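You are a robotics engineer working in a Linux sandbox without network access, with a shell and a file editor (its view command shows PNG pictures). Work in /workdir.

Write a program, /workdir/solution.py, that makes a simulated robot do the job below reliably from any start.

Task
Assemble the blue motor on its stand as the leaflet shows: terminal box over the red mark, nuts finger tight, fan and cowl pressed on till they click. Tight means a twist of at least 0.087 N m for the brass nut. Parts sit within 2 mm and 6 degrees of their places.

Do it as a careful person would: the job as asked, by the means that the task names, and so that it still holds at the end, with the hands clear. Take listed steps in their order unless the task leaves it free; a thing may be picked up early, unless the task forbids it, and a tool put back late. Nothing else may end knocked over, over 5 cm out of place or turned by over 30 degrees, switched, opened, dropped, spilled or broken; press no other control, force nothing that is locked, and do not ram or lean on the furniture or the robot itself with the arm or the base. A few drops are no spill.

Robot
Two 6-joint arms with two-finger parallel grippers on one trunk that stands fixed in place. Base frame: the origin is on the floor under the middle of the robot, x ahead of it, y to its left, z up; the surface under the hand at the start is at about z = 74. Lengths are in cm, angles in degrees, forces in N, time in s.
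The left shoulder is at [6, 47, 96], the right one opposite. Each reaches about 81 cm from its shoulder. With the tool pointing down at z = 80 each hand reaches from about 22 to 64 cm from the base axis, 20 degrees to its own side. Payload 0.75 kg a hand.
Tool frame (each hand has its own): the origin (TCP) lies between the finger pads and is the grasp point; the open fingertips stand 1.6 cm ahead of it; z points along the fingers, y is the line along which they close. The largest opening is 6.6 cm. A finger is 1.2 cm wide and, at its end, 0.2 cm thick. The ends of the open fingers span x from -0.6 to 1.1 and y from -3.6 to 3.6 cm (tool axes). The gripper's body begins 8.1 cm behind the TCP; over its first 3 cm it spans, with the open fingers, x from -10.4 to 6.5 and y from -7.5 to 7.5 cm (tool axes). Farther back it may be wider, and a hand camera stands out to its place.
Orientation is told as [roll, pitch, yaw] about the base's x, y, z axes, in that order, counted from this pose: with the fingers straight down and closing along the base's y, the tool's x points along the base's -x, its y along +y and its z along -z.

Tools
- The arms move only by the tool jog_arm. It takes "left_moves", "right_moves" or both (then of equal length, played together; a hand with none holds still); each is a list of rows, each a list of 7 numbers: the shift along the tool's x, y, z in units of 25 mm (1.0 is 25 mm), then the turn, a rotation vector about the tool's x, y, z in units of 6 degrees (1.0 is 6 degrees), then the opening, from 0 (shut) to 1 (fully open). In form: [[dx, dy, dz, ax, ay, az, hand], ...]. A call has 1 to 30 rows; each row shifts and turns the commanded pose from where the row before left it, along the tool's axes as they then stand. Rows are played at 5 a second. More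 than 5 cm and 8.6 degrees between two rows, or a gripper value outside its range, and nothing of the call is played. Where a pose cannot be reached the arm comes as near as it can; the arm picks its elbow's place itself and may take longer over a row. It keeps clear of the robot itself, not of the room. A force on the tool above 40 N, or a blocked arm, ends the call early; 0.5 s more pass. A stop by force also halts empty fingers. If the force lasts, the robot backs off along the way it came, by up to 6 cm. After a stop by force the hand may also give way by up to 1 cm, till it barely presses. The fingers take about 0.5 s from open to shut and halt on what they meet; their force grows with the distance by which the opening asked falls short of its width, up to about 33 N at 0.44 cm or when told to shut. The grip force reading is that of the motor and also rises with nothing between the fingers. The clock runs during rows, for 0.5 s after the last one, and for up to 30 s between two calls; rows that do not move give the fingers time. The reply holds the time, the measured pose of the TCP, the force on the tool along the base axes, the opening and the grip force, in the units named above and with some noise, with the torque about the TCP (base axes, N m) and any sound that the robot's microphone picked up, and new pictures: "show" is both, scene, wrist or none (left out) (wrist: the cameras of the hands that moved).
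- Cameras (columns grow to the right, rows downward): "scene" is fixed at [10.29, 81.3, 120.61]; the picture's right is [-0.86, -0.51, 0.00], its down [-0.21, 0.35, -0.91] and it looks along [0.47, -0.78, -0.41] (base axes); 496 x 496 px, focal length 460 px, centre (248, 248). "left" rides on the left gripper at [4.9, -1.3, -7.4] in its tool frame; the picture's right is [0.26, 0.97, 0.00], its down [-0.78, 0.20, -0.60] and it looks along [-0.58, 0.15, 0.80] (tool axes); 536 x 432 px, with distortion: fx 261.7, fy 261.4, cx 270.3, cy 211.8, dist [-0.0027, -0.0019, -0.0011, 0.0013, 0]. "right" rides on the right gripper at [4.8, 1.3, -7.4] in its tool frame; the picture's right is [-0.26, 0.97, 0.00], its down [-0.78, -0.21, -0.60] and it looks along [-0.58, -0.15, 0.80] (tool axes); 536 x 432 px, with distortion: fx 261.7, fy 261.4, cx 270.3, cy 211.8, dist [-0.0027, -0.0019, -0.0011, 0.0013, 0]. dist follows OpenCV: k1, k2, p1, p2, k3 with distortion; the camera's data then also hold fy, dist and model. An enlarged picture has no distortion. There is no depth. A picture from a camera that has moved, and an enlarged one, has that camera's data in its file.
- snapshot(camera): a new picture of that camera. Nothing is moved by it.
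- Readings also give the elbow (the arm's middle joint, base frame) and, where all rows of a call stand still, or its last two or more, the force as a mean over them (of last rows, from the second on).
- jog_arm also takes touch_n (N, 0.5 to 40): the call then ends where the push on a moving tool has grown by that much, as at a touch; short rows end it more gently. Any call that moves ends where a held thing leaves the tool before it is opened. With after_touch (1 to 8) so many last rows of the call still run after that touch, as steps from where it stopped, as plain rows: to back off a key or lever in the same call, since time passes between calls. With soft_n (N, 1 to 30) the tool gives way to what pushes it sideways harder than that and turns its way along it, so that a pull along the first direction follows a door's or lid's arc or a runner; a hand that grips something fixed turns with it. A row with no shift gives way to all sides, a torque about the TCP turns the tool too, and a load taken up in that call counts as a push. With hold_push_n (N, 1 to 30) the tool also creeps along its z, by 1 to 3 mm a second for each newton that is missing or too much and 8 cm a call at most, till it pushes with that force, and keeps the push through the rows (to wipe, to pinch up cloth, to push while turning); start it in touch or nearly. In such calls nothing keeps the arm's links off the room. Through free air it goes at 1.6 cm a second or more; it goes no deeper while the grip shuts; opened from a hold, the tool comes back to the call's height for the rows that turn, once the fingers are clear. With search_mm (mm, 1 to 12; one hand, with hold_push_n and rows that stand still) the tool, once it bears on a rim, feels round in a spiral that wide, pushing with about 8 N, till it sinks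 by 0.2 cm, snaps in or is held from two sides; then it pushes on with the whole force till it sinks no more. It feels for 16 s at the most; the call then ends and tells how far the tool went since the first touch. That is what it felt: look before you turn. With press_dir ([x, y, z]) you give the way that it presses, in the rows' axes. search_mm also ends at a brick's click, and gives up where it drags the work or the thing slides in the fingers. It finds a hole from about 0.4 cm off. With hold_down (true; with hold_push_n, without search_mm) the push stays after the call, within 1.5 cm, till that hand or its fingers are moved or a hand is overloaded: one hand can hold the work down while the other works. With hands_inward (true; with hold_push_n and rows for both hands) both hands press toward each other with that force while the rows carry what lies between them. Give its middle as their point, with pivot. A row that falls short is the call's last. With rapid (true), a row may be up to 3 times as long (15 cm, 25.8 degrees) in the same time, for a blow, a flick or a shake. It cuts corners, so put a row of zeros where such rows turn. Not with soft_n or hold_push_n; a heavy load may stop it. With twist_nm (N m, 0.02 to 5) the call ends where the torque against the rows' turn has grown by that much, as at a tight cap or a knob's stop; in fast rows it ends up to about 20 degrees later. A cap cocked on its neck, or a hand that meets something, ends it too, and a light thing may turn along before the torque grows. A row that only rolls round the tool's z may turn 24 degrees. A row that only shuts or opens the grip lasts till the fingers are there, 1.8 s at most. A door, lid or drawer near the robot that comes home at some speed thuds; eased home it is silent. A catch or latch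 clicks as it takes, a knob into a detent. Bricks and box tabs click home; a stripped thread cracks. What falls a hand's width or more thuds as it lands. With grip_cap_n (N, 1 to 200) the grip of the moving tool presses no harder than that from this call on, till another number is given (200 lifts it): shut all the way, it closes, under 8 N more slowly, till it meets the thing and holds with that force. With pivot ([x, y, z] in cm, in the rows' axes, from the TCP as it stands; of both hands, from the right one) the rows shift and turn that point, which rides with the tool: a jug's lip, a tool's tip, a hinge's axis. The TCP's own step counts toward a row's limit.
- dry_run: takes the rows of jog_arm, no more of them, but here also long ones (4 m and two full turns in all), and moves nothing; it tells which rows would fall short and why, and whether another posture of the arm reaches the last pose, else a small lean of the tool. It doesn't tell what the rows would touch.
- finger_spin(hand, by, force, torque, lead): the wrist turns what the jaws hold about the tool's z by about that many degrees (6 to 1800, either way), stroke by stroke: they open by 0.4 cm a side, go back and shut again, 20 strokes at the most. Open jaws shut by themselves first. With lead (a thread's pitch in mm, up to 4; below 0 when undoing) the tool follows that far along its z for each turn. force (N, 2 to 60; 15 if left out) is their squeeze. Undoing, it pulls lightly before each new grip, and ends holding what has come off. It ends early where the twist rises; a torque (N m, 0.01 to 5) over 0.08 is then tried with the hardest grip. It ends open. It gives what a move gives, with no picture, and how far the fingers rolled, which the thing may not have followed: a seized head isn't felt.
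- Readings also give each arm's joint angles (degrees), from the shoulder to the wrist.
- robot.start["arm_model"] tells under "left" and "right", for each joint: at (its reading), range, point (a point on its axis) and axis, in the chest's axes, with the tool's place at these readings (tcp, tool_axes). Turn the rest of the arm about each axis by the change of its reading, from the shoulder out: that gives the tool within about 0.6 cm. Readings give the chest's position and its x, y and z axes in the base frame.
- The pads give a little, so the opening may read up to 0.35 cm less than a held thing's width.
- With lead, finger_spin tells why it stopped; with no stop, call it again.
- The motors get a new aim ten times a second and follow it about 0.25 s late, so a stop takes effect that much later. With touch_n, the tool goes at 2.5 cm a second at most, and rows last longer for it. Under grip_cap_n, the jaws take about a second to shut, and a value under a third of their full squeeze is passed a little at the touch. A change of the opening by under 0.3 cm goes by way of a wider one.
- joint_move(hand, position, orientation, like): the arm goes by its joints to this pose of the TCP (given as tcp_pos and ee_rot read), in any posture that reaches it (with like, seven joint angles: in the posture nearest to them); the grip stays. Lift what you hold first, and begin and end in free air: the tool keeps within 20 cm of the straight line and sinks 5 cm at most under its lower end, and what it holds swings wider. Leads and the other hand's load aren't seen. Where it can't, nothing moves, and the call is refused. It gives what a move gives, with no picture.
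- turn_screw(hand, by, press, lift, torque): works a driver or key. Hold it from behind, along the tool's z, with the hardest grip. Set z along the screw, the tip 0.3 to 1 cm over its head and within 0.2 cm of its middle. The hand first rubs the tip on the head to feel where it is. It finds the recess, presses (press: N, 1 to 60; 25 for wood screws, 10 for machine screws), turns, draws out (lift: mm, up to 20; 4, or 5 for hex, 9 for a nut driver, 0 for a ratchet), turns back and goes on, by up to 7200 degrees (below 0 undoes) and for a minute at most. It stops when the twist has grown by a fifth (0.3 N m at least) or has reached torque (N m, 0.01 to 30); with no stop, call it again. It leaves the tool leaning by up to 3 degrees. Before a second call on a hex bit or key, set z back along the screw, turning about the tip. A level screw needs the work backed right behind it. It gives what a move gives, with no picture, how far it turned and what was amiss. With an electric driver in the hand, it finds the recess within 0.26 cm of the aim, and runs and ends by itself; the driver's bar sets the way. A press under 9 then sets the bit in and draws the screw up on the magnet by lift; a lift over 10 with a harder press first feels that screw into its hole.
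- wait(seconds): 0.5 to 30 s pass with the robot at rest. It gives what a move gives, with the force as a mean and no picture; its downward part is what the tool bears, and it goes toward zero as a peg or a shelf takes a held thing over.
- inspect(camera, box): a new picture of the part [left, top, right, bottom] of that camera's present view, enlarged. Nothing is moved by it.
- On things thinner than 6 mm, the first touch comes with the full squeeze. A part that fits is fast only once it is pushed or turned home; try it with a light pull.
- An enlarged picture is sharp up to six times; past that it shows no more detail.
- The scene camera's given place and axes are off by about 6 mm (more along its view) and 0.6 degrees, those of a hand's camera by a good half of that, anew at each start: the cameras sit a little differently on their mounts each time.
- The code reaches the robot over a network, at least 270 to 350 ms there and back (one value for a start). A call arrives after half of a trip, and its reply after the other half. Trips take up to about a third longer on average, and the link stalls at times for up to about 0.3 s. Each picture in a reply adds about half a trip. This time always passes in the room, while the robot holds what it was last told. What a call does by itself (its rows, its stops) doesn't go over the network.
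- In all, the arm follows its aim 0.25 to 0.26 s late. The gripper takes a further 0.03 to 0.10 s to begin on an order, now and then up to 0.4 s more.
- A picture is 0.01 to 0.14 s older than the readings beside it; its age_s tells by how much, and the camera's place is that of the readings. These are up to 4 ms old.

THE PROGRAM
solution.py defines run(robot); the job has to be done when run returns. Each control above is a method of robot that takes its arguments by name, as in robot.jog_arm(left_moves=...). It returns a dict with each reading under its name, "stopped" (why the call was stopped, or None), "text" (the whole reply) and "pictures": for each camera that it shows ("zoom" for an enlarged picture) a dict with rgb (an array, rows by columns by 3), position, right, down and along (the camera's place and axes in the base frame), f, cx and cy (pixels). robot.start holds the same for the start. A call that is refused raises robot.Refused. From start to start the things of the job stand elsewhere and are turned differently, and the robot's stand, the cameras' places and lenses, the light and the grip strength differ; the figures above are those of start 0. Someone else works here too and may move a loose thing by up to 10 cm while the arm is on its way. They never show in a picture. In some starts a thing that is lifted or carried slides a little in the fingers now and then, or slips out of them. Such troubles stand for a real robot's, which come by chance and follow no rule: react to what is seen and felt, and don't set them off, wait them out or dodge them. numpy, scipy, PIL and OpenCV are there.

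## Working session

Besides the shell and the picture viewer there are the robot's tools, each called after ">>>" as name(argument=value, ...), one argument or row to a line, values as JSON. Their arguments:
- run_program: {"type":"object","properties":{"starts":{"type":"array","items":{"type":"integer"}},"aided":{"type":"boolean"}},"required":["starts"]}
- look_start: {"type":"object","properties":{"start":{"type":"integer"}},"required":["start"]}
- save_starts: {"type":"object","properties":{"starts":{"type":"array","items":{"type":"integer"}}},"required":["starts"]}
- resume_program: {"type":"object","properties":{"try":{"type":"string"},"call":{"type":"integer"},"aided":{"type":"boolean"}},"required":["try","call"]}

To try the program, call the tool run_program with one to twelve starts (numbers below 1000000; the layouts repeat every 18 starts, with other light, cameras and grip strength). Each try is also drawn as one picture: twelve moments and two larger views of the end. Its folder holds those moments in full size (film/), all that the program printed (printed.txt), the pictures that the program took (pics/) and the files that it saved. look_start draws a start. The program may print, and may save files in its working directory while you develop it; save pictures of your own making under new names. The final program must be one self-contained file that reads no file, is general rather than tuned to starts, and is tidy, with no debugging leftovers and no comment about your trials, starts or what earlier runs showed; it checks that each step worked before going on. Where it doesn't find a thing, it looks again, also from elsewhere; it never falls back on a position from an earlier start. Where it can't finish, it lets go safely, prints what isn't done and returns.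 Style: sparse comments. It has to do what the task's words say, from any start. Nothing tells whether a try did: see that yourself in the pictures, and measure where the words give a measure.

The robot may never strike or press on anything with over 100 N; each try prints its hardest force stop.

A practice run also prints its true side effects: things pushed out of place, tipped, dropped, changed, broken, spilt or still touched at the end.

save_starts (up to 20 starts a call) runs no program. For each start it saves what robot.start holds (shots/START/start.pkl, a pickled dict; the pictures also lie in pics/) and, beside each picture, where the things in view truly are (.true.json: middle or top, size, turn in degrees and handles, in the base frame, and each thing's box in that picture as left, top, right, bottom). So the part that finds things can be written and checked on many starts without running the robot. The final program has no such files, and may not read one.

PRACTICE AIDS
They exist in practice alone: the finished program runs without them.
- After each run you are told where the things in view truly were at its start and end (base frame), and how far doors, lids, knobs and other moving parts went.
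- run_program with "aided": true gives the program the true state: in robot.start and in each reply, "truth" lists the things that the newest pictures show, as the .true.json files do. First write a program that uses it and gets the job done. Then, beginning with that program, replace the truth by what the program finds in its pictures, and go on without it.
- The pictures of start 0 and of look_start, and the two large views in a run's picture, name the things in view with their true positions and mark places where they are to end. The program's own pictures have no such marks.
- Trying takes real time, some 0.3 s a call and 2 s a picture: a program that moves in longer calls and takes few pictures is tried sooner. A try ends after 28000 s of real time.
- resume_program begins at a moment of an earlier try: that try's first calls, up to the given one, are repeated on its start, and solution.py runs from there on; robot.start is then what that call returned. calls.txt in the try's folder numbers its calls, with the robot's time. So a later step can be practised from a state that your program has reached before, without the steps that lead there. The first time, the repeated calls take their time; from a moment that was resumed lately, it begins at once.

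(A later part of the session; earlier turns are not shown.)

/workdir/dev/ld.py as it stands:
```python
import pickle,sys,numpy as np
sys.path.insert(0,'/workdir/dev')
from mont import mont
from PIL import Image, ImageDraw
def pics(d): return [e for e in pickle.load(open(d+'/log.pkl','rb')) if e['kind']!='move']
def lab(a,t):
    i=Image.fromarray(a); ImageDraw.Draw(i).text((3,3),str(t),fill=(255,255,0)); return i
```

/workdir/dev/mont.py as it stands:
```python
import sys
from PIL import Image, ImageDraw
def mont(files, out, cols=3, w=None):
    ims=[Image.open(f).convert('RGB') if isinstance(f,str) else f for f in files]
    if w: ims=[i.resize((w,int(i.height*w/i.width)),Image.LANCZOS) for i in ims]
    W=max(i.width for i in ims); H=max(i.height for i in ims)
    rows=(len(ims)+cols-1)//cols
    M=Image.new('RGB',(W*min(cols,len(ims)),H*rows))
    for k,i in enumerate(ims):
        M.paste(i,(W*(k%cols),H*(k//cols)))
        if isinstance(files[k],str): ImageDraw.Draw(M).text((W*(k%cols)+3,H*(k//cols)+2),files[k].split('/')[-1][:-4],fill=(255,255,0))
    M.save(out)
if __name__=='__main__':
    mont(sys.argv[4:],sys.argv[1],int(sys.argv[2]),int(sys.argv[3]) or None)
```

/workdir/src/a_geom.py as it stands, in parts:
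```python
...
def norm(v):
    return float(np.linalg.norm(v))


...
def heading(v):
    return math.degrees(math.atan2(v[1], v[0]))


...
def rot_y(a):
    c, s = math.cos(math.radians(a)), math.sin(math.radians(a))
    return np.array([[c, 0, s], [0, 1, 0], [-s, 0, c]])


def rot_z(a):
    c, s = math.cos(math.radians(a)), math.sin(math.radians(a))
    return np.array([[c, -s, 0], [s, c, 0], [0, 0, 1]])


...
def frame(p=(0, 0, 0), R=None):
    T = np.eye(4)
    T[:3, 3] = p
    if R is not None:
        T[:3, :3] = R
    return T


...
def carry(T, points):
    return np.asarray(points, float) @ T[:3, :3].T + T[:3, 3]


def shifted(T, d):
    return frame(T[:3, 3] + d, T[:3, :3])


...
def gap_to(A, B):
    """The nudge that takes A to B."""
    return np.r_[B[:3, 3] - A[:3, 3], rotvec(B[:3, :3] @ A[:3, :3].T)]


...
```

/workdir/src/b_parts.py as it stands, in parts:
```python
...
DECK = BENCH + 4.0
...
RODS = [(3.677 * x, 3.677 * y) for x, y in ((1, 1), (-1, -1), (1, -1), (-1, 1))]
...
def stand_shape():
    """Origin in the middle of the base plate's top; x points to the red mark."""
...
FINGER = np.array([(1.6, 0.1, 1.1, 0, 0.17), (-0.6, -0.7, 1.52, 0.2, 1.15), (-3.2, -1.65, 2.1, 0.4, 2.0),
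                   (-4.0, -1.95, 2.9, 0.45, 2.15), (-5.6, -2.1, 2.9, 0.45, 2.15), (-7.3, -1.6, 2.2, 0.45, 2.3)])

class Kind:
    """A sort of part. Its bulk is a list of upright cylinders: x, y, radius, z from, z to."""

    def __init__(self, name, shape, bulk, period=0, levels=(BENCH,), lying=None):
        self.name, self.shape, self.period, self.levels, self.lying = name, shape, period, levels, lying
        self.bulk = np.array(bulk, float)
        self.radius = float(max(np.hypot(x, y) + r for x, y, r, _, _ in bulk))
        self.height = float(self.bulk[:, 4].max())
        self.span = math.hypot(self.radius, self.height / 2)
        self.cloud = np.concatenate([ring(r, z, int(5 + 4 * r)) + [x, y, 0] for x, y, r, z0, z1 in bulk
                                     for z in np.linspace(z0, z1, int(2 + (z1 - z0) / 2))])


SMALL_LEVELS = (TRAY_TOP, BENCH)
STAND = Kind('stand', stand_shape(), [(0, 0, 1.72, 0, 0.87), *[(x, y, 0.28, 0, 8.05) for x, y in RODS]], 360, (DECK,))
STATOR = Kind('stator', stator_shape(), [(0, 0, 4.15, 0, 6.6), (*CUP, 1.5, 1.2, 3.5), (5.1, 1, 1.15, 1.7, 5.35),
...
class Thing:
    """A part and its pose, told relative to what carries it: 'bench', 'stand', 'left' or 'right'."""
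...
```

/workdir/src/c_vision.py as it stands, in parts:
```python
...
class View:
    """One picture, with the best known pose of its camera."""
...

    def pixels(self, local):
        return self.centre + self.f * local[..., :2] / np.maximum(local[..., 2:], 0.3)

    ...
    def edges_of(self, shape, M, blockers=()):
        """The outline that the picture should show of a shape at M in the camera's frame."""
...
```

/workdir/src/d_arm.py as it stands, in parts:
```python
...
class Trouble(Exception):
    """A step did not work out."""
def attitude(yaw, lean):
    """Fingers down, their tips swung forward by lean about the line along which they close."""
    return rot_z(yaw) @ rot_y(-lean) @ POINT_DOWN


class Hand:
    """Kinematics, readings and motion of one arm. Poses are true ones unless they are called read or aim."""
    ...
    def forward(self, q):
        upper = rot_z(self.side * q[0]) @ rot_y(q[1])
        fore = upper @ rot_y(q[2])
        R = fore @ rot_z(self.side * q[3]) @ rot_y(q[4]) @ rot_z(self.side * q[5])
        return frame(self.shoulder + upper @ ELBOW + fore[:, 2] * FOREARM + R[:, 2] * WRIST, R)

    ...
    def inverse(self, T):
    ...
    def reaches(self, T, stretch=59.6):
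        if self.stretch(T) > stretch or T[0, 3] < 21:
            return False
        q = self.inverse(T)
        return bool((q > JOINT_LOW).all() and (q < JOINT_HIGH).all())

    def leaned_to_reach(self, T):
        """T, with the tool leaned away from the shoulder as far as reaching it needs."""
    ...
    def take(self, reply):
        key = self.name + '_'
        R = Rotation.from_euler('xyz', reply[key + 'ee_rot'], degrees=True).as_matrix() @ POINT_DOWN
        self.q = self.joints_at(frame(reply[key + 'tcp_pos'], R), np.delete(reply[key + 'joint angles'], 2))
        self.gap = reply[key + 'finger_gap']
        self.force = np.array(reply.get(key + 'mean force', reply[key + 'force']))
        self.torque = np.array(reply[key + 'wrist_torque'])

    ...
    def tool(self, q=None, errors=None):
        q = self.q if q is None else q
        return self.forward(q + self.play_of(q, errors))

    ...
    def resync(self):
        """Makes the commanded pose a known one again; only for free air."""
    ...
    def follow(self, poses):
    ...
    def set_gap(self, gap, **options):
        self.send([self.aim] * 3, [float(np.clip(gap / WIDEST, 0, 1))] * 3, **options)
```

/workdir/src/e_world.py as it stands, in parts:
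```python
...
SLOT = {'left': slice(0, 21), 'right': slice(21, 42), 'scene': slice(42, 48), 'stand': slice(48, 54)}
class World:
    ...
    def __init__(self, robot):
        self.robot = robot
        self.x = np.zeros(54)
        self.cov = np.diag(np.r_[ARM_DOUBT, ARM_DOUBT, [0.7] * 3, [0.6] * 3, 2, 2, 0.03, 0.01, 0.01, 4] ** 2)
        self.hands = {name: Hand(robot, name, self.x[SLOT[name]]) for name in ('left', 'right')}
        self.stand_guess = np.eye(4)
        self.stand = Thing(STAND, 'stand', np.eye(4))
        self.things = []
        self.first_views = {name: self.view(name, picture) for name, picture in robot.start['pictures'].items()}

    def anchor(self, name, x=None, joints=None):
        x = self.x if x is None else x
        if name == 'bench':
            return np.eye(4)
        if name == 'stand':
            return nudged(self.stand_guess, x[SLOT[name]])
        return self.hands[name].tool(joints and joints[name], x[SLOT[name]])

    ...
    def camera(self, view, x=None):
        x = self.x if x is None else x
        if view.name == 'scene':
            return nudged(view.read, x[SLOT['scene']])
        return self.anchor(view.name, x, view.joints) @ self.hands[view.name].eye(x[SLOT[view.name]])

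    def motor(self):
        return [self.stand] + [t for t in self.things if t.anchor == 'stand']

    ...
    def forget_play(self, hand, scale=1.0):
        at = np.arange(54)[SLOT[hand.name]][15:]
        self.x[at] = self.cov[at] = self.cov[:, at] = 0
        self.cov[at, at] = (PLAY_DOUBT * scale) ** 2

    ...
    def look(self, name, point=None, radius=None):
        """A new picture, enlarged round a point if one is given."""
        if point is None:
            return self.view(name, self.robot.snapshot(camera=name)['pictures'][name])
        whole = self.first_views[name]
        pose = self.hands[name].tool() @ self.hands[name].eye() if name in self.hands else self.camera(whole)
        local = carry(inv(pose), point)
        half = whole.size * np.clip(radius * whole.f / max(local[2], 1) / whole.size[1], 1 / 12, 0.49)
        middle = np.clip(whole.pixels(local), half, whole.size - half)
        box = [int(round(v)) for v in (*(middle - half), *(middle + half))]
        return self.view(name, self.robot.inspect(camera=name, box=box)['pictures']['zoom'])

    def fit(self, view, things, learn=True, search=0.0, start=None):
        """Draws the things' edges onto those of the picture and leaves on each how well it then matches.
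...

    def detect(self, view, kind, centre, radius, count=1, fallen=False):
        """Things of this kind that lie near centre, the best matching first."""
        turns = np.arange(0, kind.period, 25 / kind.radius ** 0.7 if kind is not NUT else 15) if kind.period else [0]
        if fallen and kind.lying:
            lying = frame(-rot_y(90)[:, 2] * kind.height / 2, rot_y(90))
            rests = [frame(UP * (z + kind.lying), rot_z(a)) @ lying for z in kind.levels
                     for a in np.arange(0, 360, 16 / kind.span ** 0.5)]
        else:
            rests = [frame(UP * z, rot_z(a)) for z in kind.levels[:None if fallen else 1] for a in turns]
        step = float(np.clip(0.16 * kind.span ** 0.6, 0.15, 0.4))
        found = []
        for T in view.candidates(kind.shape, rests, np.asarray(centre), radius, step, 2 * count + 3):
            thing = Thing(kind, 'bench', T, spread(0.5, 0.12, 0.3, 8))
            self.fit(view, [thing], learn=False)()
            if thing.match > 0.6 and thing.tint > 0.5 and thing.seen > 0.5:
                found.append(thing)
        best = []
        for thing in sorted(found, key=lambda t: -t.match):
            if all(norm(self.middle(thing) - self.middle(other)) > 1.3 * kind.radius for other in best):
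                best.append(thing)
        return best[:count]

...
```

```bash
cd /workdir && cat > dev/hooks.py <<'E'


# ================================================================ DEV HOOKS
import pickle as _pk, time as _time, traceback as _tb, base64 as _b64, zlib as _zl
np.set_printoptions(precision=2, suppress=True, linewidth=200)
_D = dict(n=0, views=[], ov=[], ck={}, t0=_time.time(), clock=0, truth=None, moves=[])
def log(*a):
    with open('log.txt', 'a') as f:
        f.write('%d ' % _D['n'] + ' '.join(('%.2f' % x if isinstance(x, float) else str(x)) for x in a) + '\n')
class _Robot:
    def __init__(s, r): s._r = r; s.start = r.start; s.Refused = r.Refused
    def __getattr__(s, name):
        def call(**k):
            _D['n'] += 1
            try: rep = getattr(s._r, name)(**k)
            except s.Refused as e:
                log('REFUSED', name, e); raise
            _D['clock'] = rep.get('clock', _D['clock']); _D['truth'] = rep.get('truth') or _D['truth']
            if 'left_tcp_pos' in rep:
                extra = [l for l in rep['text'].split('\n') if not l.startswith(('clock', 'left_', 'right_', 'chest', 'left joints allow', 'right joints allow', 'truth'))]
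                if extra: log('  !', name, ' / '.join(extra)[:400])
            return rep
        return call
def overlay(w, view, things, scale=1):
    im = cv2.resize(view.rgb, None, fx=scale, fy=scale, interpolation=cv2.INTER_CUBIC)
    into = inv(w.camera(view)); placed = [(t, into @ w.anchor(t.anchor, None, view.joints) @ t.local) for t in things]
    for k, (t, M) in enumerate(placed):
        rows, _ = view.edges_of(t.shape, M, [(o.shape, N) for o, N in placed if o is not t and o.kind])
        for a, b in np.rint((view.pixels(carry(M, rows[:, :3])) + .5) * scale - .5).astype(int):
            im[b:b + 2, a:a + 2] = (0, 255, 0) if k == 0 else (255, 0, 255)
    return im
def _thing(t): return dict(t.__dict__, kind=t.kind and t.kind.name, shape=None)
def _state(w):
    return dict(x=w.x.copy(), cov=w.cov.copy(), stand_guess=w.stand_guess, things=[_thing(t) for t in w.things],
                hands={n: {k: (w.things.index(v) if isinstance(v, Thing) else v) for k, v in h.__dict__.items() if k not in ('robot', 'errors', 'heard')} for n, h in w.hands.items()},
                rest={k: v for k, v in w.__dict__.items() if k not in ('robot', 'x', 'cov', 'hands', 'stand_guess', 'stand', 'things')})
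def mkthing(d):
    K = {k.name: k for k in globals().values() if isinstance(k, Kind)}
    t = Thing(K[d['kind']], d['anchor'], d['local']); t.__dict__.update({k: v for k, v in d.items() if k not in ('kind', 'shape')}); return t
def restore(cls, robot, s):
    w = cls.__new__(cls); w.robot = robot; w.x = s['x'].copy(); w.cov = s['cov'].copy(); w.stand_guess = s['stand_guess']
    w.stand = Thing(STAND, 'stand', np.eye(4)); w.things = [mkthing(d) for d in s['things']]; w.__dict__.update(s['rest']); w.hands = {}
    for n, d in s['hands'].items():
        h = w.hands[n] = Hand.__new__(Hand); h.__dict__.update(d); h.robot = robot; h.errors = w.x[SLOT[n]]; h.heard = ''
        if h.load is not None: h.load = w.things[h.load]
    return w
def checkpoint(w, tag):
    if w.robot is None: return
    w.robot.wait(seconds=0.5)
    _D['ck'][_D['n']] = _pk.dumps(_state(w)); log('=== CK', tag, 'real', round(_time.time() - _D['t0']), 'cpu', round(_time.process_time()), 'clock', _D['clock'])
def _wrap(cls, name):
    def deco(f):
        old = getattr(cls, name); setattr(cls, name, lambda *a, **k: f(old, *a, **k))
    return deco
def install():
    @_wrap(World, 'view')
    def _(old, w, name, picture):
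        v = old(w, name, picture); v.n = _D['n']
        _D['views'].append(dict(n=v.n, name=name, pic={k: x for k, x in picture.items() if k != 'rgb'}, state=_pk.dumps(_state(w)), truth=_D['truth']))
        return v
    @_wrap(World, 'fit')
    def _(old, w, view, things, *a, **k):
        acc = old(w, view, things, *a, **k)
        if _D.get('quiet'): return acc
        def accept():
            before = [w.pose(t) for t in things]; acc()
            txt = ' '.join('%s %.2f/%.2f' % (t.kind.name[:6] if t.kind else 'f', t.match, t.seen) for t in things if t.seen > 0.03 or t is things[0])
            log('  fit', view.name, txt, 'd', gap_to(before[0], w.pose(things[0])))
            keep(w, view, things, txt)
        return accept
    @_wrap(World, 'detect')
    def _(old, w, view, kind, *a, **k):
        _D['quiet'] = True; t0 = _time.time()
        try: found = old(w, view, kind, *a, **k)
        finally: _D['quiet'] = False
        if found:
            log('  detect', kind.name, [(t.local[:3, 3].round(1).tolist(), round(t.match, 2)) for t in found], '%.1fs' % (_time.time() - t0))
            keep(w, view, found, 'det ' + kind.name)
        return found
    @_wrap(Hand, 'send')
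    def _(old, h, aims, *a, **k):
        why = old(h, aims, *a, **k)
        with open('moves.txt', 'a') as f:
            f.write('%d %s rows %d tcp %s lag %s q %s gap %.2f F %s M %s %s\n' % (_D['n'], h.name[0], len(aims), h.tool()[:3, 3], h.inverse(h.aim) - h.q, h.q.round(0), h.gap, h.force.round(0), h.torque, why or ''))
        return why
def keep(w, view, things, txt=''):
    im = overlay(w, view, things); cv2.putText(im, '%d %s' % (view.n, txt), (3, 16), 0, 0.55, (255, 255, 0), 2)
    _D['ov'].append((view.n, txt, cv2.imencode('.jpg', im[..., ::-1], [1, 88])[1].tobytes()))
_run = globals().get('run')
def run(robot):
    install(); r = _Robot(robot)
    try:
        if 'experiment' in globals():
            w = None
            if _STATE:
                w = restore(Fitter, r, _pk.loads(_zl.decompress(_b64.b64decode(_STATE))))
                for h in w.hands.values(): h.take(robot.start)
            experiment(r, w)
        else: _run(r)
    except Exception:
        log(_tb.format_exc()); print(_tb.format_exc()[-900:])
    finally:
        log('END real', round(_time.time() - _D['t0']), 'cpu', round(_time.process_time()), 'clock', _D['clock'])
        _pk.dump({k: _D[k] for k in ('views', 'ov', 'ck')}, open('log.pkl', 'wb'))
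_STATE = None
E
cat > build.py <<'E'
"""build.py [final] | [exp.py] [run call]"""
import sys,glob,pickle,zlib,base64,re
src=''.join(open(f).read() for f in sorted(glob.glob('/workdir/src/*.py')))
a=sys.argv[1:]
if a==['final']:
    src=''.join(l for l in src.splitlines(True) if not re.match(r'\s*(log|checkpoint|keep)\(',l))
else:
    src+=open('/workdir/dev/hooks.py').read()
    if a and a[0].endswith('.py'): src+='\n'+open(a.pop(0)).read()
    elif a: src+='\ndef experiment(robot, w): w.finish()\n'
    if a:
        d=glob.glob('/workdir/runs/%03d_*'%int(a[0]))[0]
        src+='\n_STATE = %r\n'%base64.b64encode(zlib.compress(pickle.load(open(d+'/log.pkl','rb'))['ck'][int(a[1])])).decode()
compile(src,'solution.py','exec'); open('/workdir/solution.py','w').write(src); print(len(src.splitlines()),'lines')
E
cat > dev/ov.py <<'E'
"""ov.py run from to [cols] [w] [filter] -> /tmp/a.png ; or ov.py run n1,n2,.."""
import sys,glob,pickle,io
from PIL import Image
sys.path.insert(0,'/workdir/dev'); from mont import mont
a=sys.argv[1:]; d=glob.glob('/workdir/runs/%03d_*'%int(a[0]))[0]; O=pickle.load(open(d+'/log.pkl','rb'))['ov']
if '-' in a[1]: lo,hi=map(int,a[1].split('-')); ns=range(lo,hi+1)
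else: ns=list(map(int,a[1].split(',')))
sel={}
for n,t,b in O:
    if n in ns and (len(a)<5 or a[4] in t): sel[n,t if t.startswith('det') else '']=Image.open(io.BytesIO(b))
if len(a)<5:
  for n in ns:
    if not any(k[0]==n for k in sel):
        for f in glob.glob(d+'/pics/%03d_*.png'%n): sel[n,f]=f
print(len(sel)); mont([sel[k] for k in sorted(sel)][:30],'/tmp/a.png',int(a[2]) if len(a)>2 else 4,int(a[3]) if len(a)>3 else 340)
E
python - <<'E'
import re
p='/workdir/src/e_world.py'; s=open(p).read()
s=s.replace("""        self.first_views = {name: self.view(name, picture) for name, picture in robot.start['pictures'].items()}
""","""        self.lenses = {name: View(picture).lens() for name, picture in robot.start['pictures'].items()}
""")
s=s.replace("""        whole = self.first_views[name]
        pose = self.hands[name].tool() @ self.hands[name].eye() if name in self.hands else self.camera(whole)
        local = carry(inv(pose), point)
        half = whole.size * np.clip(radius * whole.f / max(local[2], 1) / whole.size[1], 1 / 12, 0.49)
        middle = np.clip(whole.pixels(local), half, whole.size - half)
""","""        f, centre, size, pose = self.lenses[name]
        if name in self.hands:
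            pose = self.hands[name].tool() @ self.hands[name].eye()
        local = carry(inv(pose), point)
        scale = f / max(local[2], 1)
        half = size * np.clip(radius * scale / size[1], 1 / 12, 0.49)
        middle = np.clip(centre + local[:2] * scale, half, size - half)
""")
open(p,'w').write(s)
p='/workdir/src/c_vision.py'; s=open(p).read()
s=s.replace("""    def pixels(self, local):""","""    def lens(self):
        return self.f, self.centre, self.size, self.read

    def pixels(self, local):""")
open(p,'w').write(s)
p='/workdir/src/b_parts.py'; s=open(p).read()
s=s.replace("""

class Kind:""","""
FINGER_POINTS = np.array([(x0 + (x1 - x0) * t, y, z) for a, b in zip(FINGER, FINGER[1:])
                          for z, x0, x1, y0, y1 in np.linspace(a, b, int((a[0] - b[0]) / 0.5), endpoint=False)
                          for t in np.linspace(0, 1, int(2.5 + (x1 - x0) / 0.8)) for y in (y0, y1)])
# Boxes round the gripper's body and cameras: least and greatest x, y, z.
BODY = np.array([[(-3.7, -7.6, -12), (3.7, 7.6, -7.3)], [(3.5, -2.3, -11), (6.6, 2.3, -6.2)],
                 [(-11.9, -2.5, -16), (-3, 2.5, -8.6)], [(-4, -4, -24), (4, 4, -12)]])
BODY_CORNERS = np.array([(box[i, 0], box[j, 1], box[k, 2]) for box in BODY for i, j, k in np.ndindex(2, 2, 2)])


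class Kind:""",1).replace("2.3)])\n\nFINGER_P","2.3)])\nFINGER_P")
s=s.replace("""STAND = Kind('stand', stand_shape(), [(0, 0, 1.72, 0, 0.87), *[(x, y, 0.28, 0, 8.05) for x, y in RODS]], 360, (DECK,))""",
"""STAND = Kind('stand', stand_shape(), [(0, 0, 1.72, 0, 0.87), (0, 0, 7.3, -4, 0), *[(x, y, 0.28, 0, 8.05) for x, y in RODS],
                                      *[(1.25 * x, 1.25 * y, 3.2, -4, -0.5) for x, y in RODS]], 360, (DECK,))""")
open(p,'w').write(s)
E
cat > src/f_move.py <<'E'


# ---------------------------------------------------------------- getting about

OVERHEAD = BENCH + 16.5


def distance_to_cylinders(points, cylinders):
    x, y, radius, z0, z1 = cylinders.T
    out = np.hypot(points[:, 0:1] - x, points[:, 1:2] - y) - radius
    over = np.maximum(points[:, 2:3] - z1, z0 - points[:, 2:3])
    return np.where((out > 0) & (over > 0), np.hypot(out, over), np.maximum(out, over))


class Mover(World):
    """Moves the hands between places without meeting anything."""

    def lowest(self, hand, T):
        points = [FINGER_POINTS[:8] + [0, 3.3, 0], FINGER_POINTS[:8] - [0, 3.5, 0], BODY_CORNERS]
        if hand.load:
            points.append(carry(hand.load.local, hand.load.kind.cloud))
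        return carry(T, np.concatenate(points))[:, 2].min()

    def climb(self, hand, T, level):
        """Poses from T straight up, till all of the hand and its load is above the level."""
        poses, lift = [T], 0
        while self.lowest(hand, poses[-1]) < level:
            lift += min(1 + lift / 2, 3, level + 0.2 - self.lowest(hand, poses[-1]))
            poses.append(hand.leaned_to_reach(shifted(T, UP * lift)))
            if poses[-1] is None:
                raise Trouble(f'the {hand.name} arm cannot rise there')
        return poses

    def travel(self, hand, goal):
        """Up, across and down again; a short way is taken at the height of its ends."""
        start = hand.tool()
        way = gap_to(start, goal)
        near = norm(way[:2]) < 2.5 and norm(way[3:]) < 8
        level = max(self.lowest(hand, start), self.lowest(hand, goal)) - 0.3 if near else OVERHEAD
        for extra in (0, 2, 4, 6):
            up, down = self.climb(hand, start, level + extra), self.climb(hand, goal, level + extra)
            a, b = hand.inverse(up[-1]), hand.inverse(down[-1])
            steps = int(np.abs((b - a) / [3, 4, 5, 7, 7, 7]).max()) + 2
            across = [hand.forward(q) for q in np.linspace(a, b, steps)[1:-1]]
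            if all(self.lowest(hand, T) > level - 0.7 for T in across):
                break
        if not hand.aim_known:
            hand.follow(up)
            hand.resync()
            up = []
        hand.follow(up[1:] + across + down[::-1])
        self.forget_play(hand)

    def park(self, hand):
        spot = frame(hand.shoulder + [27, 6 * hand.side, 5], attitude(13 * hand.side, 0))
        if norm(hand.tool()[:3, 3] - spot[:3, 3]) > 3:
            self.travel(hand, spot)

    def use(self, hand):
        for other in self.hands.values():
            if other is not hand:
                self.park(other)
        return hand

    def nearest_hand(self, point):
        return min(self.hands.values(), key=lambda hand: norm(hand.shoulder[:2] - point[:2]))

    def face(self, hand, point, distance=24.0, lean=0.0, turn=0.0, roll=0.0):
        """Goes to where the hand's camera looks at a point from above everything else."""
        eye, yaw = hand.eye(), heading(point - hand.shoulder)
        for more in range(0, 60, 4):
            R = rot_z(yaw) @ rot_y(-more) @ attitude(turn, lean) @ rot([roll, 0, 0])
            T = frame(point - R @ (eye[:3, 3] + distance * eye[:3, 2]), R)
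            T = shifted(T, [max(0, 24 - T[0, 3]), 0, max(0, OVERHEAD + 0.3 - self.lowest(hand, T))])
            if hand.reaches(T):
                return self.travel(self.use(hand), T)
        raise Trouble(f'the {hand.name} arm cannot look there')
E
cat > src/g_survey.py <<'E'


# ---------------------------------------------------------------- finding things

class Finder(Mover):
    """Calibrates the arms on the stand and finds the parts."""

    def see_fingers(self, hand):
        hand.set_gap(2.0)
        view = self.look(hand.name, carry(hand.tool(), [0.5, 0, 0.8]), 2.2)
        view.free[:] = 1
        fingers = self.fingers(hand)
        accept = self.fit(view, fingers, search=0.7)
        if min(finger.match for finger in fingers) > 0.45:
            accept()
        hand.opening = 1.0

    def stand_sightings(self):
        """Likely poses of the stand, from one picture after another."""
        middle = np.array([48.0, 3.0, DECK])
        for thing in self.detect(self.look('scene', middle, 22), STAND, middle, 24, 2, least=0.4):
            yield thing.local
        for y in (10, -10, 28, -28):
            spot = middle * [1, 0, 1] + [0, y, 0]
            hand = self.nearest_hand(spot)
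            self.face(hand, spot, 30)
            for thing in self.detect(self.look(hand.name), STAND, spot, 20, 2, least=0.35):
                yield thing.local

    def see_stand(self, hand, first):
        view = self.look(hand.name, carry(self.pose(self.stand), UP * 2), 11 if first else 9)
        best = (0.42, None)
        for twist, roll in ((0, 0), (4, 0), (-4, 0), (0, 4), (0, -4), (3, 3), (3, -3), (-3, 3), (-3, -3))[:9 if first else 1]:
            start = np.zeros(len(self.x))
            start[SLOT[hand.name]][[3, 5]] = twist, roll
            accept = self.fit(view, self.motor(), search=3.5 if first else 0.8, start=start)
            if self.stand.match > best[0]:
                best = (self.stand.match, accept)
        log('stand', hand.name, best[0], self.stand.match)
        if best[1]:
            best[1]()
        return best[1] is not None

    def calibrate(self, hand):
        good = 0
        for lean, turn, roll in ((5, 0, 0), (5, 25, 0), (15, 50, 15), (32, 0, 0), (15, -50, -15), (-10, -20, 10)):
            self.face(hand, carry(self.pose(self.stand), UP * 2), 24, lean, turn, roll)
            good += self.see_stand(hand, first=not good) or (good and self.see_stand(hand, first=True))
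        log('errors', hand.name, hand.errors[:15], 'stand', self.pose(self.stand)[:3, 3], heading(self.pose(self.stand)[:, 0]))
        return good >= 4

    def find_stand(self):
        for hand in self.hands.values():
            self.see_fingers(hand)
        x, cov = self.x.copy(), self.cov.copy()
        for pose in self.stand_sightings():
            self.stand_guess = frame([*pose[:2, 3], DECK], rot_z(heading(pose[:, 0])))
            if all(self.calibrate(hand) for hand in self.hands.values()):
                return
            self.x[:], self.cov = x, cov.copy()
        raise Trouble('the stand was not found')
E
cat > src/z_main.py <<'E'


class Fitter(Finder):
    pass
E
sed -i 's/def detect(self, view, kind, centre, radius, count=1, fallen=False):/def detect(self, view, kind, centre, radius, count=1, fallen=False, least=0.6):/; s/if thing.match > 0.6 and thing.tint/if thing.match > least and thing.tint/' src/e_world.py
cat > dev/x1.py <<'E'
def experiment(robot, w):
    w = Fitter(robot); w.find_stand(); checkpoint(w, 'calibrated')
    for name, spots in (('right', [(38, -5), (56, -5), (56, -28), (38, -28)]), ('left', [(38, 16), (58, 18), (62, 38), (40, 36)])):
        h = w.hands[name]
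        for s in spots:
            p = np.array([*s, BENCH + 1.0]); w.face(h, p, 30, -10); w.look(name); w.look(name, p, 13)
    checkpoint(w, 'surveyed')
E
python build.py dev/x1.py
```

```text
1157 lines
```

>>> run_program(
  starts=[0,4,10],
  aided=true,
)

```text
start 0: the program ran to its end; ended at 106 s after 62 calls; force stops 0; side effects: none; picture: runs/007_start0/film.png
truly, at the start (base frame, cm): rotor middle [72.8, 35.4, 76.0], turned 0.0 degrees; spacer ring middle [52.2, 39.9, 75.9], turned -94.0 degrees; ball bearing middle [51.4, 33.9, 75.4], turned -94.0 degrees; ball bearing middle [50.9, 27.9, 75.4], turned -94.0 degrees; stator middle [64.6, -4.9, 77.3], turned 96.0 degrees; end shield middle [61.3, -21.4, 75.1], turned -104.0 degrees; run capacitor middle [48.5, 17.4, 76.6], turned 70.0 degrees; tie rod washer middle [56.1, 40.8, 76.0], turned -94.0 degrees; tie rod washer middle [55.7, 36.0, 76.0], turned -94.0 degrees; tie rod washer middle [55.4, 31.2, 76.0], turned -94.0 degrees; tie rod washer middle [55.0, 26.4, 76.0], turned -94.0 degrees; cooling fan middle [74.3, 40.4, 75.0], turned -65.0 degrees; fan cowl middle [48.4, -18.2, 76.1], turned -112.0 degrees; brass nut middle [48.2, 39.7, 75.5], turned -107.0 degrees; brass nut middle [46.3, 25.4, 75.5], turned 108.0 degrees; brass nut middle [47.1, 33.3, 75.5], turned 111.0 degrees
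truly, at the end (base frame, cm): rotor middle [72.8, 35.4, 76.0], turned 0.0 degrees; spacer ring middle [52.2, 39.9, 75.9], turned -94.0 degrees; ball bearing middle [51.4, 33.9, 75.4], turned -94.0 degrees; ball bearing middle [50.9, 27.9, 75.4], turned -94.0 degrees; stator middle [64.6, -4.9, 77.3], turned 96.0 degrees; end shield middle [61.3, -21.4, 75.1], turned -104.0 degrees; run capacitor middle [48.5, 17.4, 76.6], turned 70.0 degrees; tie rod washer middle [56.1, 40.8, 76.0], turned -94.0 degrees; tie rod washer middle [55.7, 36.0, 76.0], turned -94.0 degrees; tie rod washer middle [55.4, 31.2, 76.0], turned -94.0 degrees; tie rod washer middle [55.0, 26.4, 76.0], turned -94.0 degrees; cooling fan middle [74.3, 40.4, 75.0], turned -65.0 degrees; fan cowl middle [48.4, -18.2, 76.1], turned -112.0 degrees; brass nut middle [48.2, 39.7, 75.5], turned -107.0 degrees; brass nut middle [46.3, 25.4, 75.5], turned 108.0 degrees; brass nut middle [47.1, 33.3, 75.5], turned 111.0 degrees

start 4: the program ran to its end; ended at 110 s after 62 calls; force stops 0; side effects: none; picture: runs/007_start4/film.png
truly, at the start (base frame, cm): rotor middle [45.7, 30.3, 80.7], turned -137.0 degrees; spacer ring middle [32.2, 43.7, 75.9], turned -78.0 degrees; ball bearing middle [33.0, 37.7, 75.4], turned -78.0 degrees; ball bearing middle [34.2, 31.8, 75.4], turned -78.0 degrees; stator middle [45.7, -6.6, 77.3], turned 56.0 degrees; end shield middle [28.5, 10.2, 75.1], turned -34.0 degrees; run capacitor middle [28.4, -4.9, 76.6], turned 180.0 degrees; tie rod washer middle [35.7, 45.6, 76.0], turned -78.0 degrees; tie rod washer middle [36.7, 40.9, 76.0], turned -78.0 degrees; tie rod washer middle [37.6, 36.2, 76.0], turned -78.0 degrees; tie rod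 washer middle [38.6, 31.5, 76.0], turned -78.0 degrees; cooling fan middle [51.1, 41.8, 75.0], turned -102.0 degrees; fan cowl middle [54.4, -25.3, 76.1], turned -66.0 degrees; brass nut middle [27.9, 44.0, 75.5], turned -78.0 degrees; brass nut middle [28.8, 39.3, 75.5], turned -61.0 degrees; brass nut middle [29.8, 34.6, 75.5], turned -44.0 degrees
truly, at the end (base frame, cm): rotor middle [45.7, 30.3, 80.7], turned -137.0 degrees; spacer ring middle [32.2, 43.7, 75.9], turned -78.0 degrees; ball bearing middle [33.0, 37.7, 75.4], turned -78.0 degrees; ball bearing middle [34.2, 31.8, 75.4], turned -78.0 degrees; stator middle [45.7, -6.6, 77.3], turned 56.0 degrees; end shield middle [28.5, 10.2, 75.1], turned -34.0 degrees; run capacitor middle [28.4, -4.9, 76.6], turned 180.0 degrees; tie rod washer middle [35.7, 45.6, 76.0], turned -78.0 degrees; tie rod washer middle [36.7, 40.9, 76.0], turned -78.0 degrees; tie rod washer middle [37.6, 36.2, 76.0], turned -78.0 degrees; tie rod washer middle [38.6, 31.5, 76.0], turned -78.0 degrees; cooling fan middle [51.1, 41.8, 75.0], turned -102.0 degrees; fan cowl middle [54.4, -25.3, 76.1], turned -66.0 degrees; brass nut middle [27.9, 44.0, 75.5], turned -78.0 degrees; brass nut middle [28.8, 39.3, 75.5], turned -61.0 degrees; brass nut middle [29.8, 34.6, 75.5], turned -44.0 degrees

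start 10: the program ran to its end; ended at 104 s after 62 calls; force stops 0; side effects: none; picture: runs/007_start10/film.png
truly, at the start (base frame, cm): rotor middle [55.7, -1.6, 80.7], turned 167.0 degrees; spacer ring middle [34.5, 23.4, 75.9], turned -83.0 degrees; ball bearing middle [34.8, 17.4, 75.4], turned -83.0 degrees; ball bearing middle [35.5, 11.4, 75.4], turned -83.0 degrees; stator middle [51.2, -32.4, 77.3], turned -44.0 degrees; end shield middle [33.1, -25.7, 75.1], turned 139.0 degrees; run capacitor middle [26.2, -0.3, 76.6], turned -66.0 degrees; tie rod washer middle [38.2, 25.0, 76.0], turned -83.0 degrees; tie rod washer middle [38.7, 20.3, 76.0], turned -83.0 degrees; tie rod washer middle [39.3, 15.5, 76.0], turned -83.0 degrees; tie rod washer middle [39.9, 10.7, 76.0], turned -83.0 degrees; cooling fan middle [50.4, 23.0, 75.0], turned -59.0 degrees; fan cowl middle [33.5, -43.4, 76.1], turned -47.0 degrees; brass nut middle [30.2, 24.1, 75.5], turned -83.0 degrees; brass nut middle [30.8, 19.3, 75.5], turned -66.0 degrees; brass nut middle [31.3, 14.6, 75.5], turned -49.0 degrees
truly, at the end (base frame, cm): rotor middle [55.7, -1.6, 80.7], turned 167.0 degrees; spacer ring middle [34.5, 23.4, 75.9], turned -83.0 degrees; ball bearing middle [34.8, 17.4, 75.4], turned -83.0 degrees; ball bearing middle [35.5, 11.4, 75.4], turned -83.0 degrees; stator middle [51.2, -32.4, 77.3], turned -44.0 degrees; end shield middle [33.1, -25.7, 75.1], turned 139.0 degrees; run capacitor middle [26.2, -0.3, 76.6], turned -66.0 degrees; tie rod washer middle [38.2, 25.0, 76.0], turned -83.0 degrees; tie rod washer middle [38.7, 20.3, 76.0], turned -83.0 degrees; tie rod washer middle [39.9, 10.7, 76.0], turned -83.0 degrees; cooling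 fan middle [50.4, 23.0, 75.0], turned -59.0 degrees; fan cowl middle [33.5, -43.4, 76.1], turned -47.0 degrees; brass nut middle [30.2, 24.1, 75.5], turned -83.0 degrees; brass nut middle [30.8, 19.3, 75.5], turned -66.0 degrees; brass nut middle [31.3, 14.6, 75.5], turned -49.0 degrees; brass nut middle [31.9, 9.8, 75.5], turned -32.0 degrees
```

```bash
cd /workdir; for s in 0 4 10; do grep -v "^[0-9]* stand " runs/007_start$s/log.txt | cut -c1-200 | (if [ $s = 0 ]; then cat; else grep -v "fit .* stand"; fi); done; sed -n '3,8p' runs/007_start0/moves.txt
```

```text
2   fit left f 1.00/1.00 f 0.87/0.96 d [-0.   -0.   -0.    0.01  0.01  0.04]
4   fit right f 0.82/0.95 f 1.00/1.00 d [ 0.   -0.    0.    0.01 -0.01 -0.  ]
5   detect stand [([60.3, 8.7, 77.8], 0.73)] 4.6s
12   fit left stand 0.85/0.96 d [-0.58 -0.28 -0.    0.    0.   -0.78]
14   fit left stand 0.85/0.99 d [-0.02  0.03  0.    0.    0.    0.72]
16   fit left stand 0.83/0.96 d [-0.1  -0.03 -0.   -0.    0.    0.01]
18   fit left stand 0.81/0.97 d [ 0.06  0.03 -0.    0.   -0.   -0.14]
20   fit left stand 0.85/0.97 d [ 0.02  0.03  0.    0.    0.   -0.07]
22   fit left stand 0.83/0.92 d [ 0.01  0.01 -0.    0.   -0.    0.04]
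22 errors left [ 0.01 -0.45  0.36 -0.97 -0.01  1.19  0.34  0.12  0.4   0.02 -0.1   0.46  0.12  0.02  0.21] stand [59.66  8.53 78.  ] -179.65
25   fit right stand 0.75/0.98 d [-0.31 -0.43 -0.    0.   -0.   -0.47]
27   fit right stand 0.78/0.96 d [ 0.03  0.05  0.   -0.    0.    0.06]
29   fit right stand 0.79/0.98 d [ 0.05  0.06 -0.   -0.    0.    0.12]
31   fit right stand 0.78/0.96 d [ 0.01  0.01  0.   -0.   -0.    0.01]
33   fit right stand 0.80/0.95 d [ 0.01  0.01  0.   -0.   -0.    0.04]
35   fit right stand 0.79/0.98 d [-0.   -0.01 -0.   -0.   -0.    0.03]
35 errors right [-0.81 -0.19 -0.2   2.73  0.17  1.15  0.4  -0.05  0.4   0.05  0.34 -0.22  0.04  0.    0.01] stand [59.45  8.22 78.  ] -179.87
36 === CK calibrated real 57 cpu 6 clock 68.50
62 === CK surveyed real 92 cpu 7 clock 105.50
62 END real 92 cpu 7 clock 105.50
2   fit left f 1.00/1.00 f 0.71/0.88 d [-0.   -0.   -0.   -0.    0.02  0.02]
4   fit right f 0.99/0.95 f 0.98/1.00 d [ 0.01 -0.01  0.   -0.    0.    0.01]
5   detect stand [([45.2, 11.0, 78.6], 0.63)] 4.5s
22 errors left [ 0.4  -0.59  1.01 -1.93  0.86  2.86  0.4  -0.38  0.49 -0.22 -0.36  0.07  0.63 -0.01  0.59] stand [43.92 13.66 78.  ] 179.98
35 errors right [ 1.53  0.02 -0.04 -3.17  0.11  3.09 -0.45 -0.1   0.68 -0.12  0.04  0.01  0.17 -0.01  0.13] stand [44.03 13.07 77.99] -179.87
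36 === CK calibrated real 60 cpu 6 clock 69.70
62 === CK surveyed real 97 cpu 6 clock 109.60
62 END real 97 cpu 6 clock 109.60
2   fit left f 0.96/1.00 f 0.90/1.00 d [-0.   -0.   -0.    0.02 -0.    0.02]
4   fit right f 0.97/0.99 f 0.99/1.00 d [ 0.   -0.    0.    0.01 -0.01 -0.01]
5   detect stand [([44.9, -9.4, 78.5], 0.69)] 4.1s
22 errors left [ 0.29 -0.7   0.75 -1.4  -1.75 -2.01  0.03  0.14  0.09 -0.26  0.11  0.18  0.23  0.02  0.34] stand [45.22 -6.54 78.  ] -179.80
35 errors right [-0.51 -0.5   0.41  0.75  1.24 -2.54 -0.26 -0.14  0.23 -0.19  0.04 -0.28  0.34 -0.01  0.36] stand [44.22 -7.38 77.99] 179.49
36 === CK calibrated real 56 cpu 6 clock 66.30
62 === CK surveyed real 91 cpu 7 clock 103.40
62 END real 91 cpu 7 clock 103.40
6 r rows 3 tcp [ 35.09  -3.15 101.56] lag [ 0.03  0.35  0.15 -0.07 -0.03  0.01] q [ 56.  39.  39.   0. 103.  56.] gap 6.59 F [-4. -6. -2.] M [ 0.15 -0.18  0.01] 
8 r rows 18 tcp [ 32.87 -40.98 100.77] lag [-0.17 -0.75 -0.02  0.1  -0.43 -0.29] q [ 13. -14. 115.  -0.  80.  -0.] gap 6.59 F [5. 2. 2.] M [0.   0.18 0.  ] 
9 l rows 3 tcp [ 35.88  28.2  103.49] lag [-0.03  0.36  0.02  0.08 -0.03 -0.03] q [32. -0. 95. -0. 86. 32.] gap 6.59 F [ 1. -0.  2.] M [ 0.04  0.19 -0.03] 
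11 l rows 14 tcp [50.82 12.68 91.14] lag [ 0.15 -0.48 -0.88  0.04  0.03 -0.23] q [38. 45. 49. -0. 83.  3.] gap 6.59 F [-9.  7. -2.] M [ 0.01 -0.06  0.01] 
13 l rows 9 tcp [49.61  8.09 91.2 ] lag [ 0.09 -0.76 -0.17 -0.18 -0.42  0.16] q [43. 53. 33. -1. 92. 31.] gap 6.59 F [-11.  10.  -2.] M [-0.15 -0.03 -0.01] 
15 l rows 11 tcp [48.26  6.61 92.71] lag [ 0.18 -2.35  0.27 -0.29 -0.79  0.19] q [45. 36. 65. -4. 60. 58.] gap 6.59 F [ 9. -9. -1.] M [0.09 0.11 0.03] 
```

```bash
cd /workdir && cat > dev/off.py <<'E'
"""offline replay helpers"""
import glob,pickle,time,os,sys
for _f in sorted(glob.glob('/workdir/src/*.py'))+['/workdir/dev/hooks.py']: exec(compile(open(_f).read(),_f,'exec'))
sys.path.insert(0,'/workdir/dev')
from ld import lab,mont,Image
def log(*a): pass
class Run:
    def __init__(s,name):
        s.d=glob.glob('/workdir/runs/'+name)[0]; s.L=pickle.load(open(s.d+'/log.pkl','rb')); s.V={v['n']:v for v in s.L['views']}
    def world(s,n): return restore(Fitter,None,pickle.loads(s.V[n]['state'] if n in s.V else s.L['ck'][n]))
    def view(s,w,n):
        e=s.V[n]; st=pickle.loads(e['state'])
        for k,h in w.hands.items(): h.q,h.gap=st['hands'][k]['q'],st['hands'][k]['gap']
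        f=glob.glob(s.d+'/pics/%03d_*.png'%n)[0]; v=w.view(e['name'],dict(e['pic'],rgb=np.array(Image.open(f).convert('RGB')))); v.n=n; return v
def truth_of(s):
    import re
    blk=open('/workdir/truth_all.txt').read().split('--- ')[1:][s%18]; out=[]
    for l in blk.strip().split('\n')[1:]:
        a=[eval(t) for t in re.findall(r'\[[^\]]*\]',l)]; out.append((l.split('[')[0].strip(),np.array(a[0]),float(l.split(']')[2].split()[0])))
    return out
class Fake: pass
def fresh(s):
    r=Fake(); r.start=pickle.load(open(f'/workdir/shots/{s}/start.pkl','rb')); return Fitter(r)
E
cat > dev/t9.py <<'E'
from off import *
ims=[]
for s in (0,4,10):
    R=Run(f'007_start{s}')
    for mode in ('none','open','narrow'):
        w=fresh(s); w.stand_guess=R.world(12).stand_guess
        for n,(k,h) in zip((2,4),w.hands.items()):
            if mode=='none': continue
            v=w.view(k,w.robot.start['pictures'][k]) if mode=='open' else R.view(w,n)
            v.free[:]=1; f=w.fingers(h); w.fit(v,f,search=.7)()
            if s==4: ims.append(Image.fromarray(overlay(w,v,f)))
        m=[h.errors[6:9].copy() for h in w.hands.values()]
        for n in (12,14,16,18,20,22,25,27,29,31,33,35):
            w.look=lambda *a: R.view(w,n); w.forget_play(w.hands[R.V[n]['name']]); w.see_stand(w.hands[R.V[n]['name']],n in(12,25))
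        print(s,mode,*m,'|',w.x[6:9],w.x[27:30],w.pose(w.stand)[:2,3],np.sqrt(np.diag(w.cov))[[6,7,8,48,49]])
mont(ims,'/tmp/a.png',2)
E
cd dev && python t9.py
```

```text
Traceback (most recent call last):
  File "/workdir/dev/t9.py", line 14, in <module>
    w.look=lambda *a: R.view(w,n); w.forget_play(w.hands[R.V[n]['name']]); w.see_stand(w.hands[R.V[n]['name']],n in(12,25))
                                                                           ~~~~~~~~~~~^^^^^^^^^^^^^^^^^^^^^^^^^^^^^^^^^^^^^
  File "/workdir/src/g_survey.py", line 31, in see_stand
    view = self.look(hand.name, carry(self.pose(self.stand), UP * 2), 11 if first else 9)
  File "/workdir/dev/t9.py", line 14, in <lambda>
    w.look=lambda *a: R.view(w,n); w.forget_play(w.hands[R.V[n]['name']]); w.see_stand(w.hands[R.V[n]['name']],n in(12,25))
                      ~~~~~~^^^^^
  File "/workdir/dev/off.py", line 14, in view
    f=glob.glob(s.d+'/pics/%03d_*.png'%n)[0]; v=w.view(e['name'],dict(e['pic'],rgb=np.array(Image.open(f).convert('RGB')))); v.n=n; return v
      ~~~~~~~~~~~~~~~~~~~~~~~~~~~~~~~~~~~^^^
IndexError: list index out of range
```

View /tmp/a.png

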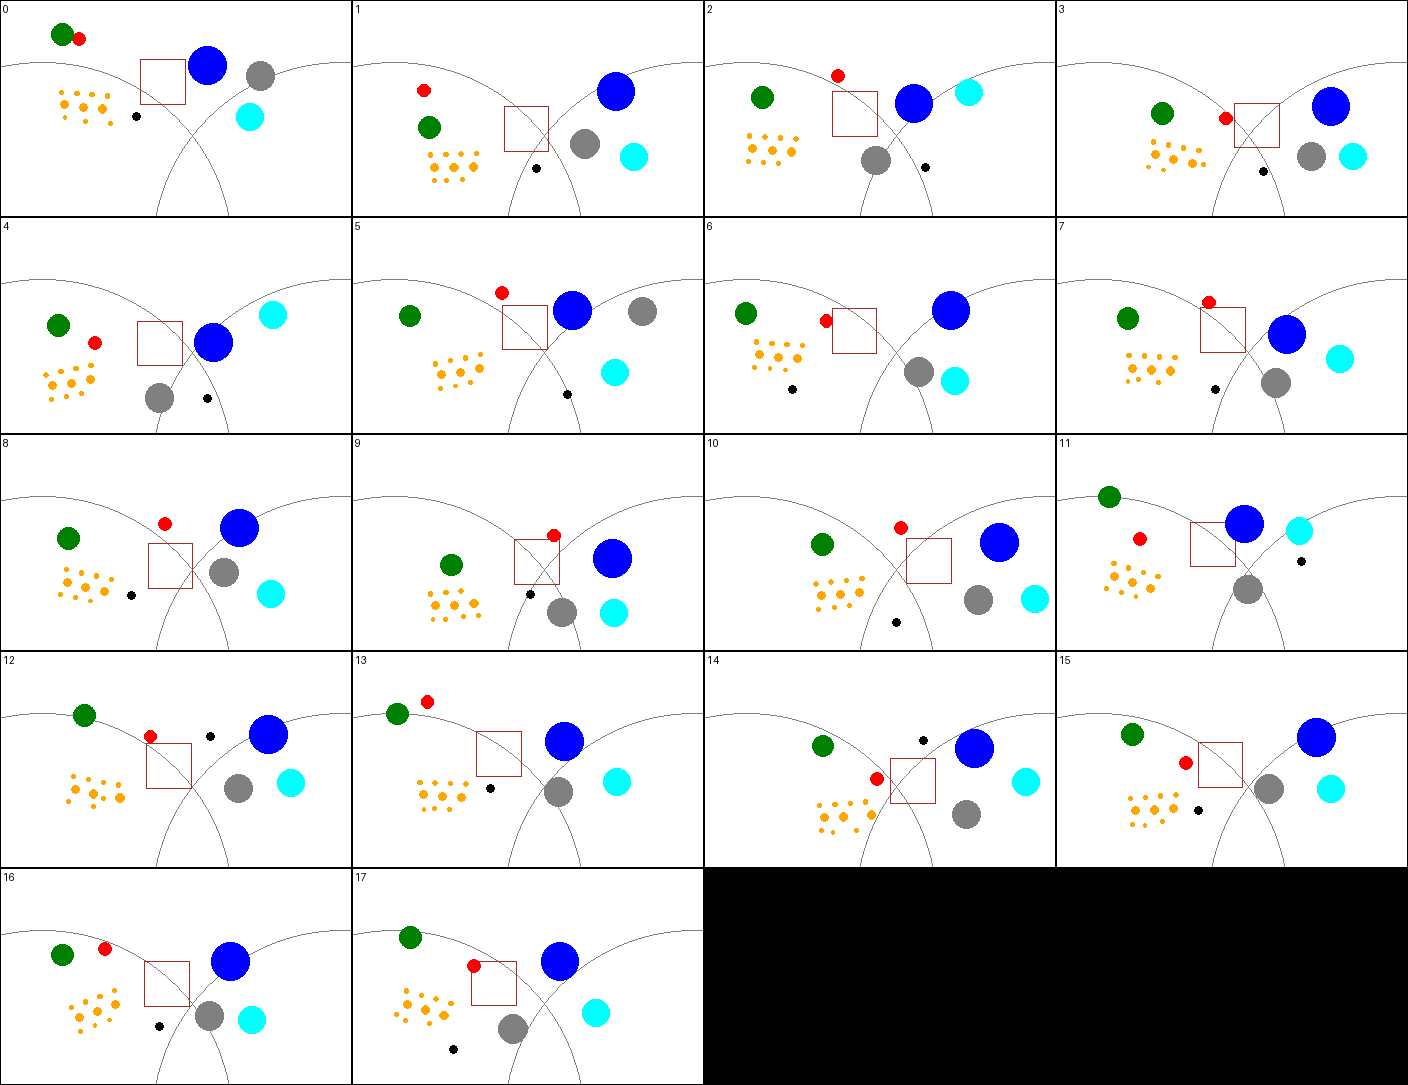

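```bash
cd /workdir && ls runs/007_start0/pics/*.png | xargs -n1 basename | tr '\n' ' '; head -14 runs/007_start0/calls.txt | tr '\n' ';'
```

```text
000_left.png 000_right.png 000_scene.png 002_zoom.png 004_zoom.png 005_zoom.png 015_zoom.png 017_zoom.png 020_zoom.png 022_zoom.png 025_zoom.png 027_zoom.png 031_zoom.png 034_zoom.png 036_zoom.png 039_zoom.png 041_zoom.png 044_zoom.png 047_right.png 049_zoom.png 051_right.png 052_zoom.png 055_right.png 056_zoom.png 058_right.png 059_zoom.png 063_left.png 064_zoom.png 067_left.png 068_zoom.png 070_left.png 071_zoom.png 074_left.png 075_zoom.png 1 1.7 s jog_arm;2 2.0 s inspect;3 3.9 s jog_arm;4 4.2 s inspect;5 4.7 s inspect;6 10.0 s jog_arm;7 11.1 s joint_move;8 15.5 s jog_arm;9 16.9 s jog_arm;10 18.0 s joint_move;11 21.6 s jog_arm;12 21.9 s inspect;13 25.2 s jog_arm;14 25.5 s inspect;
```

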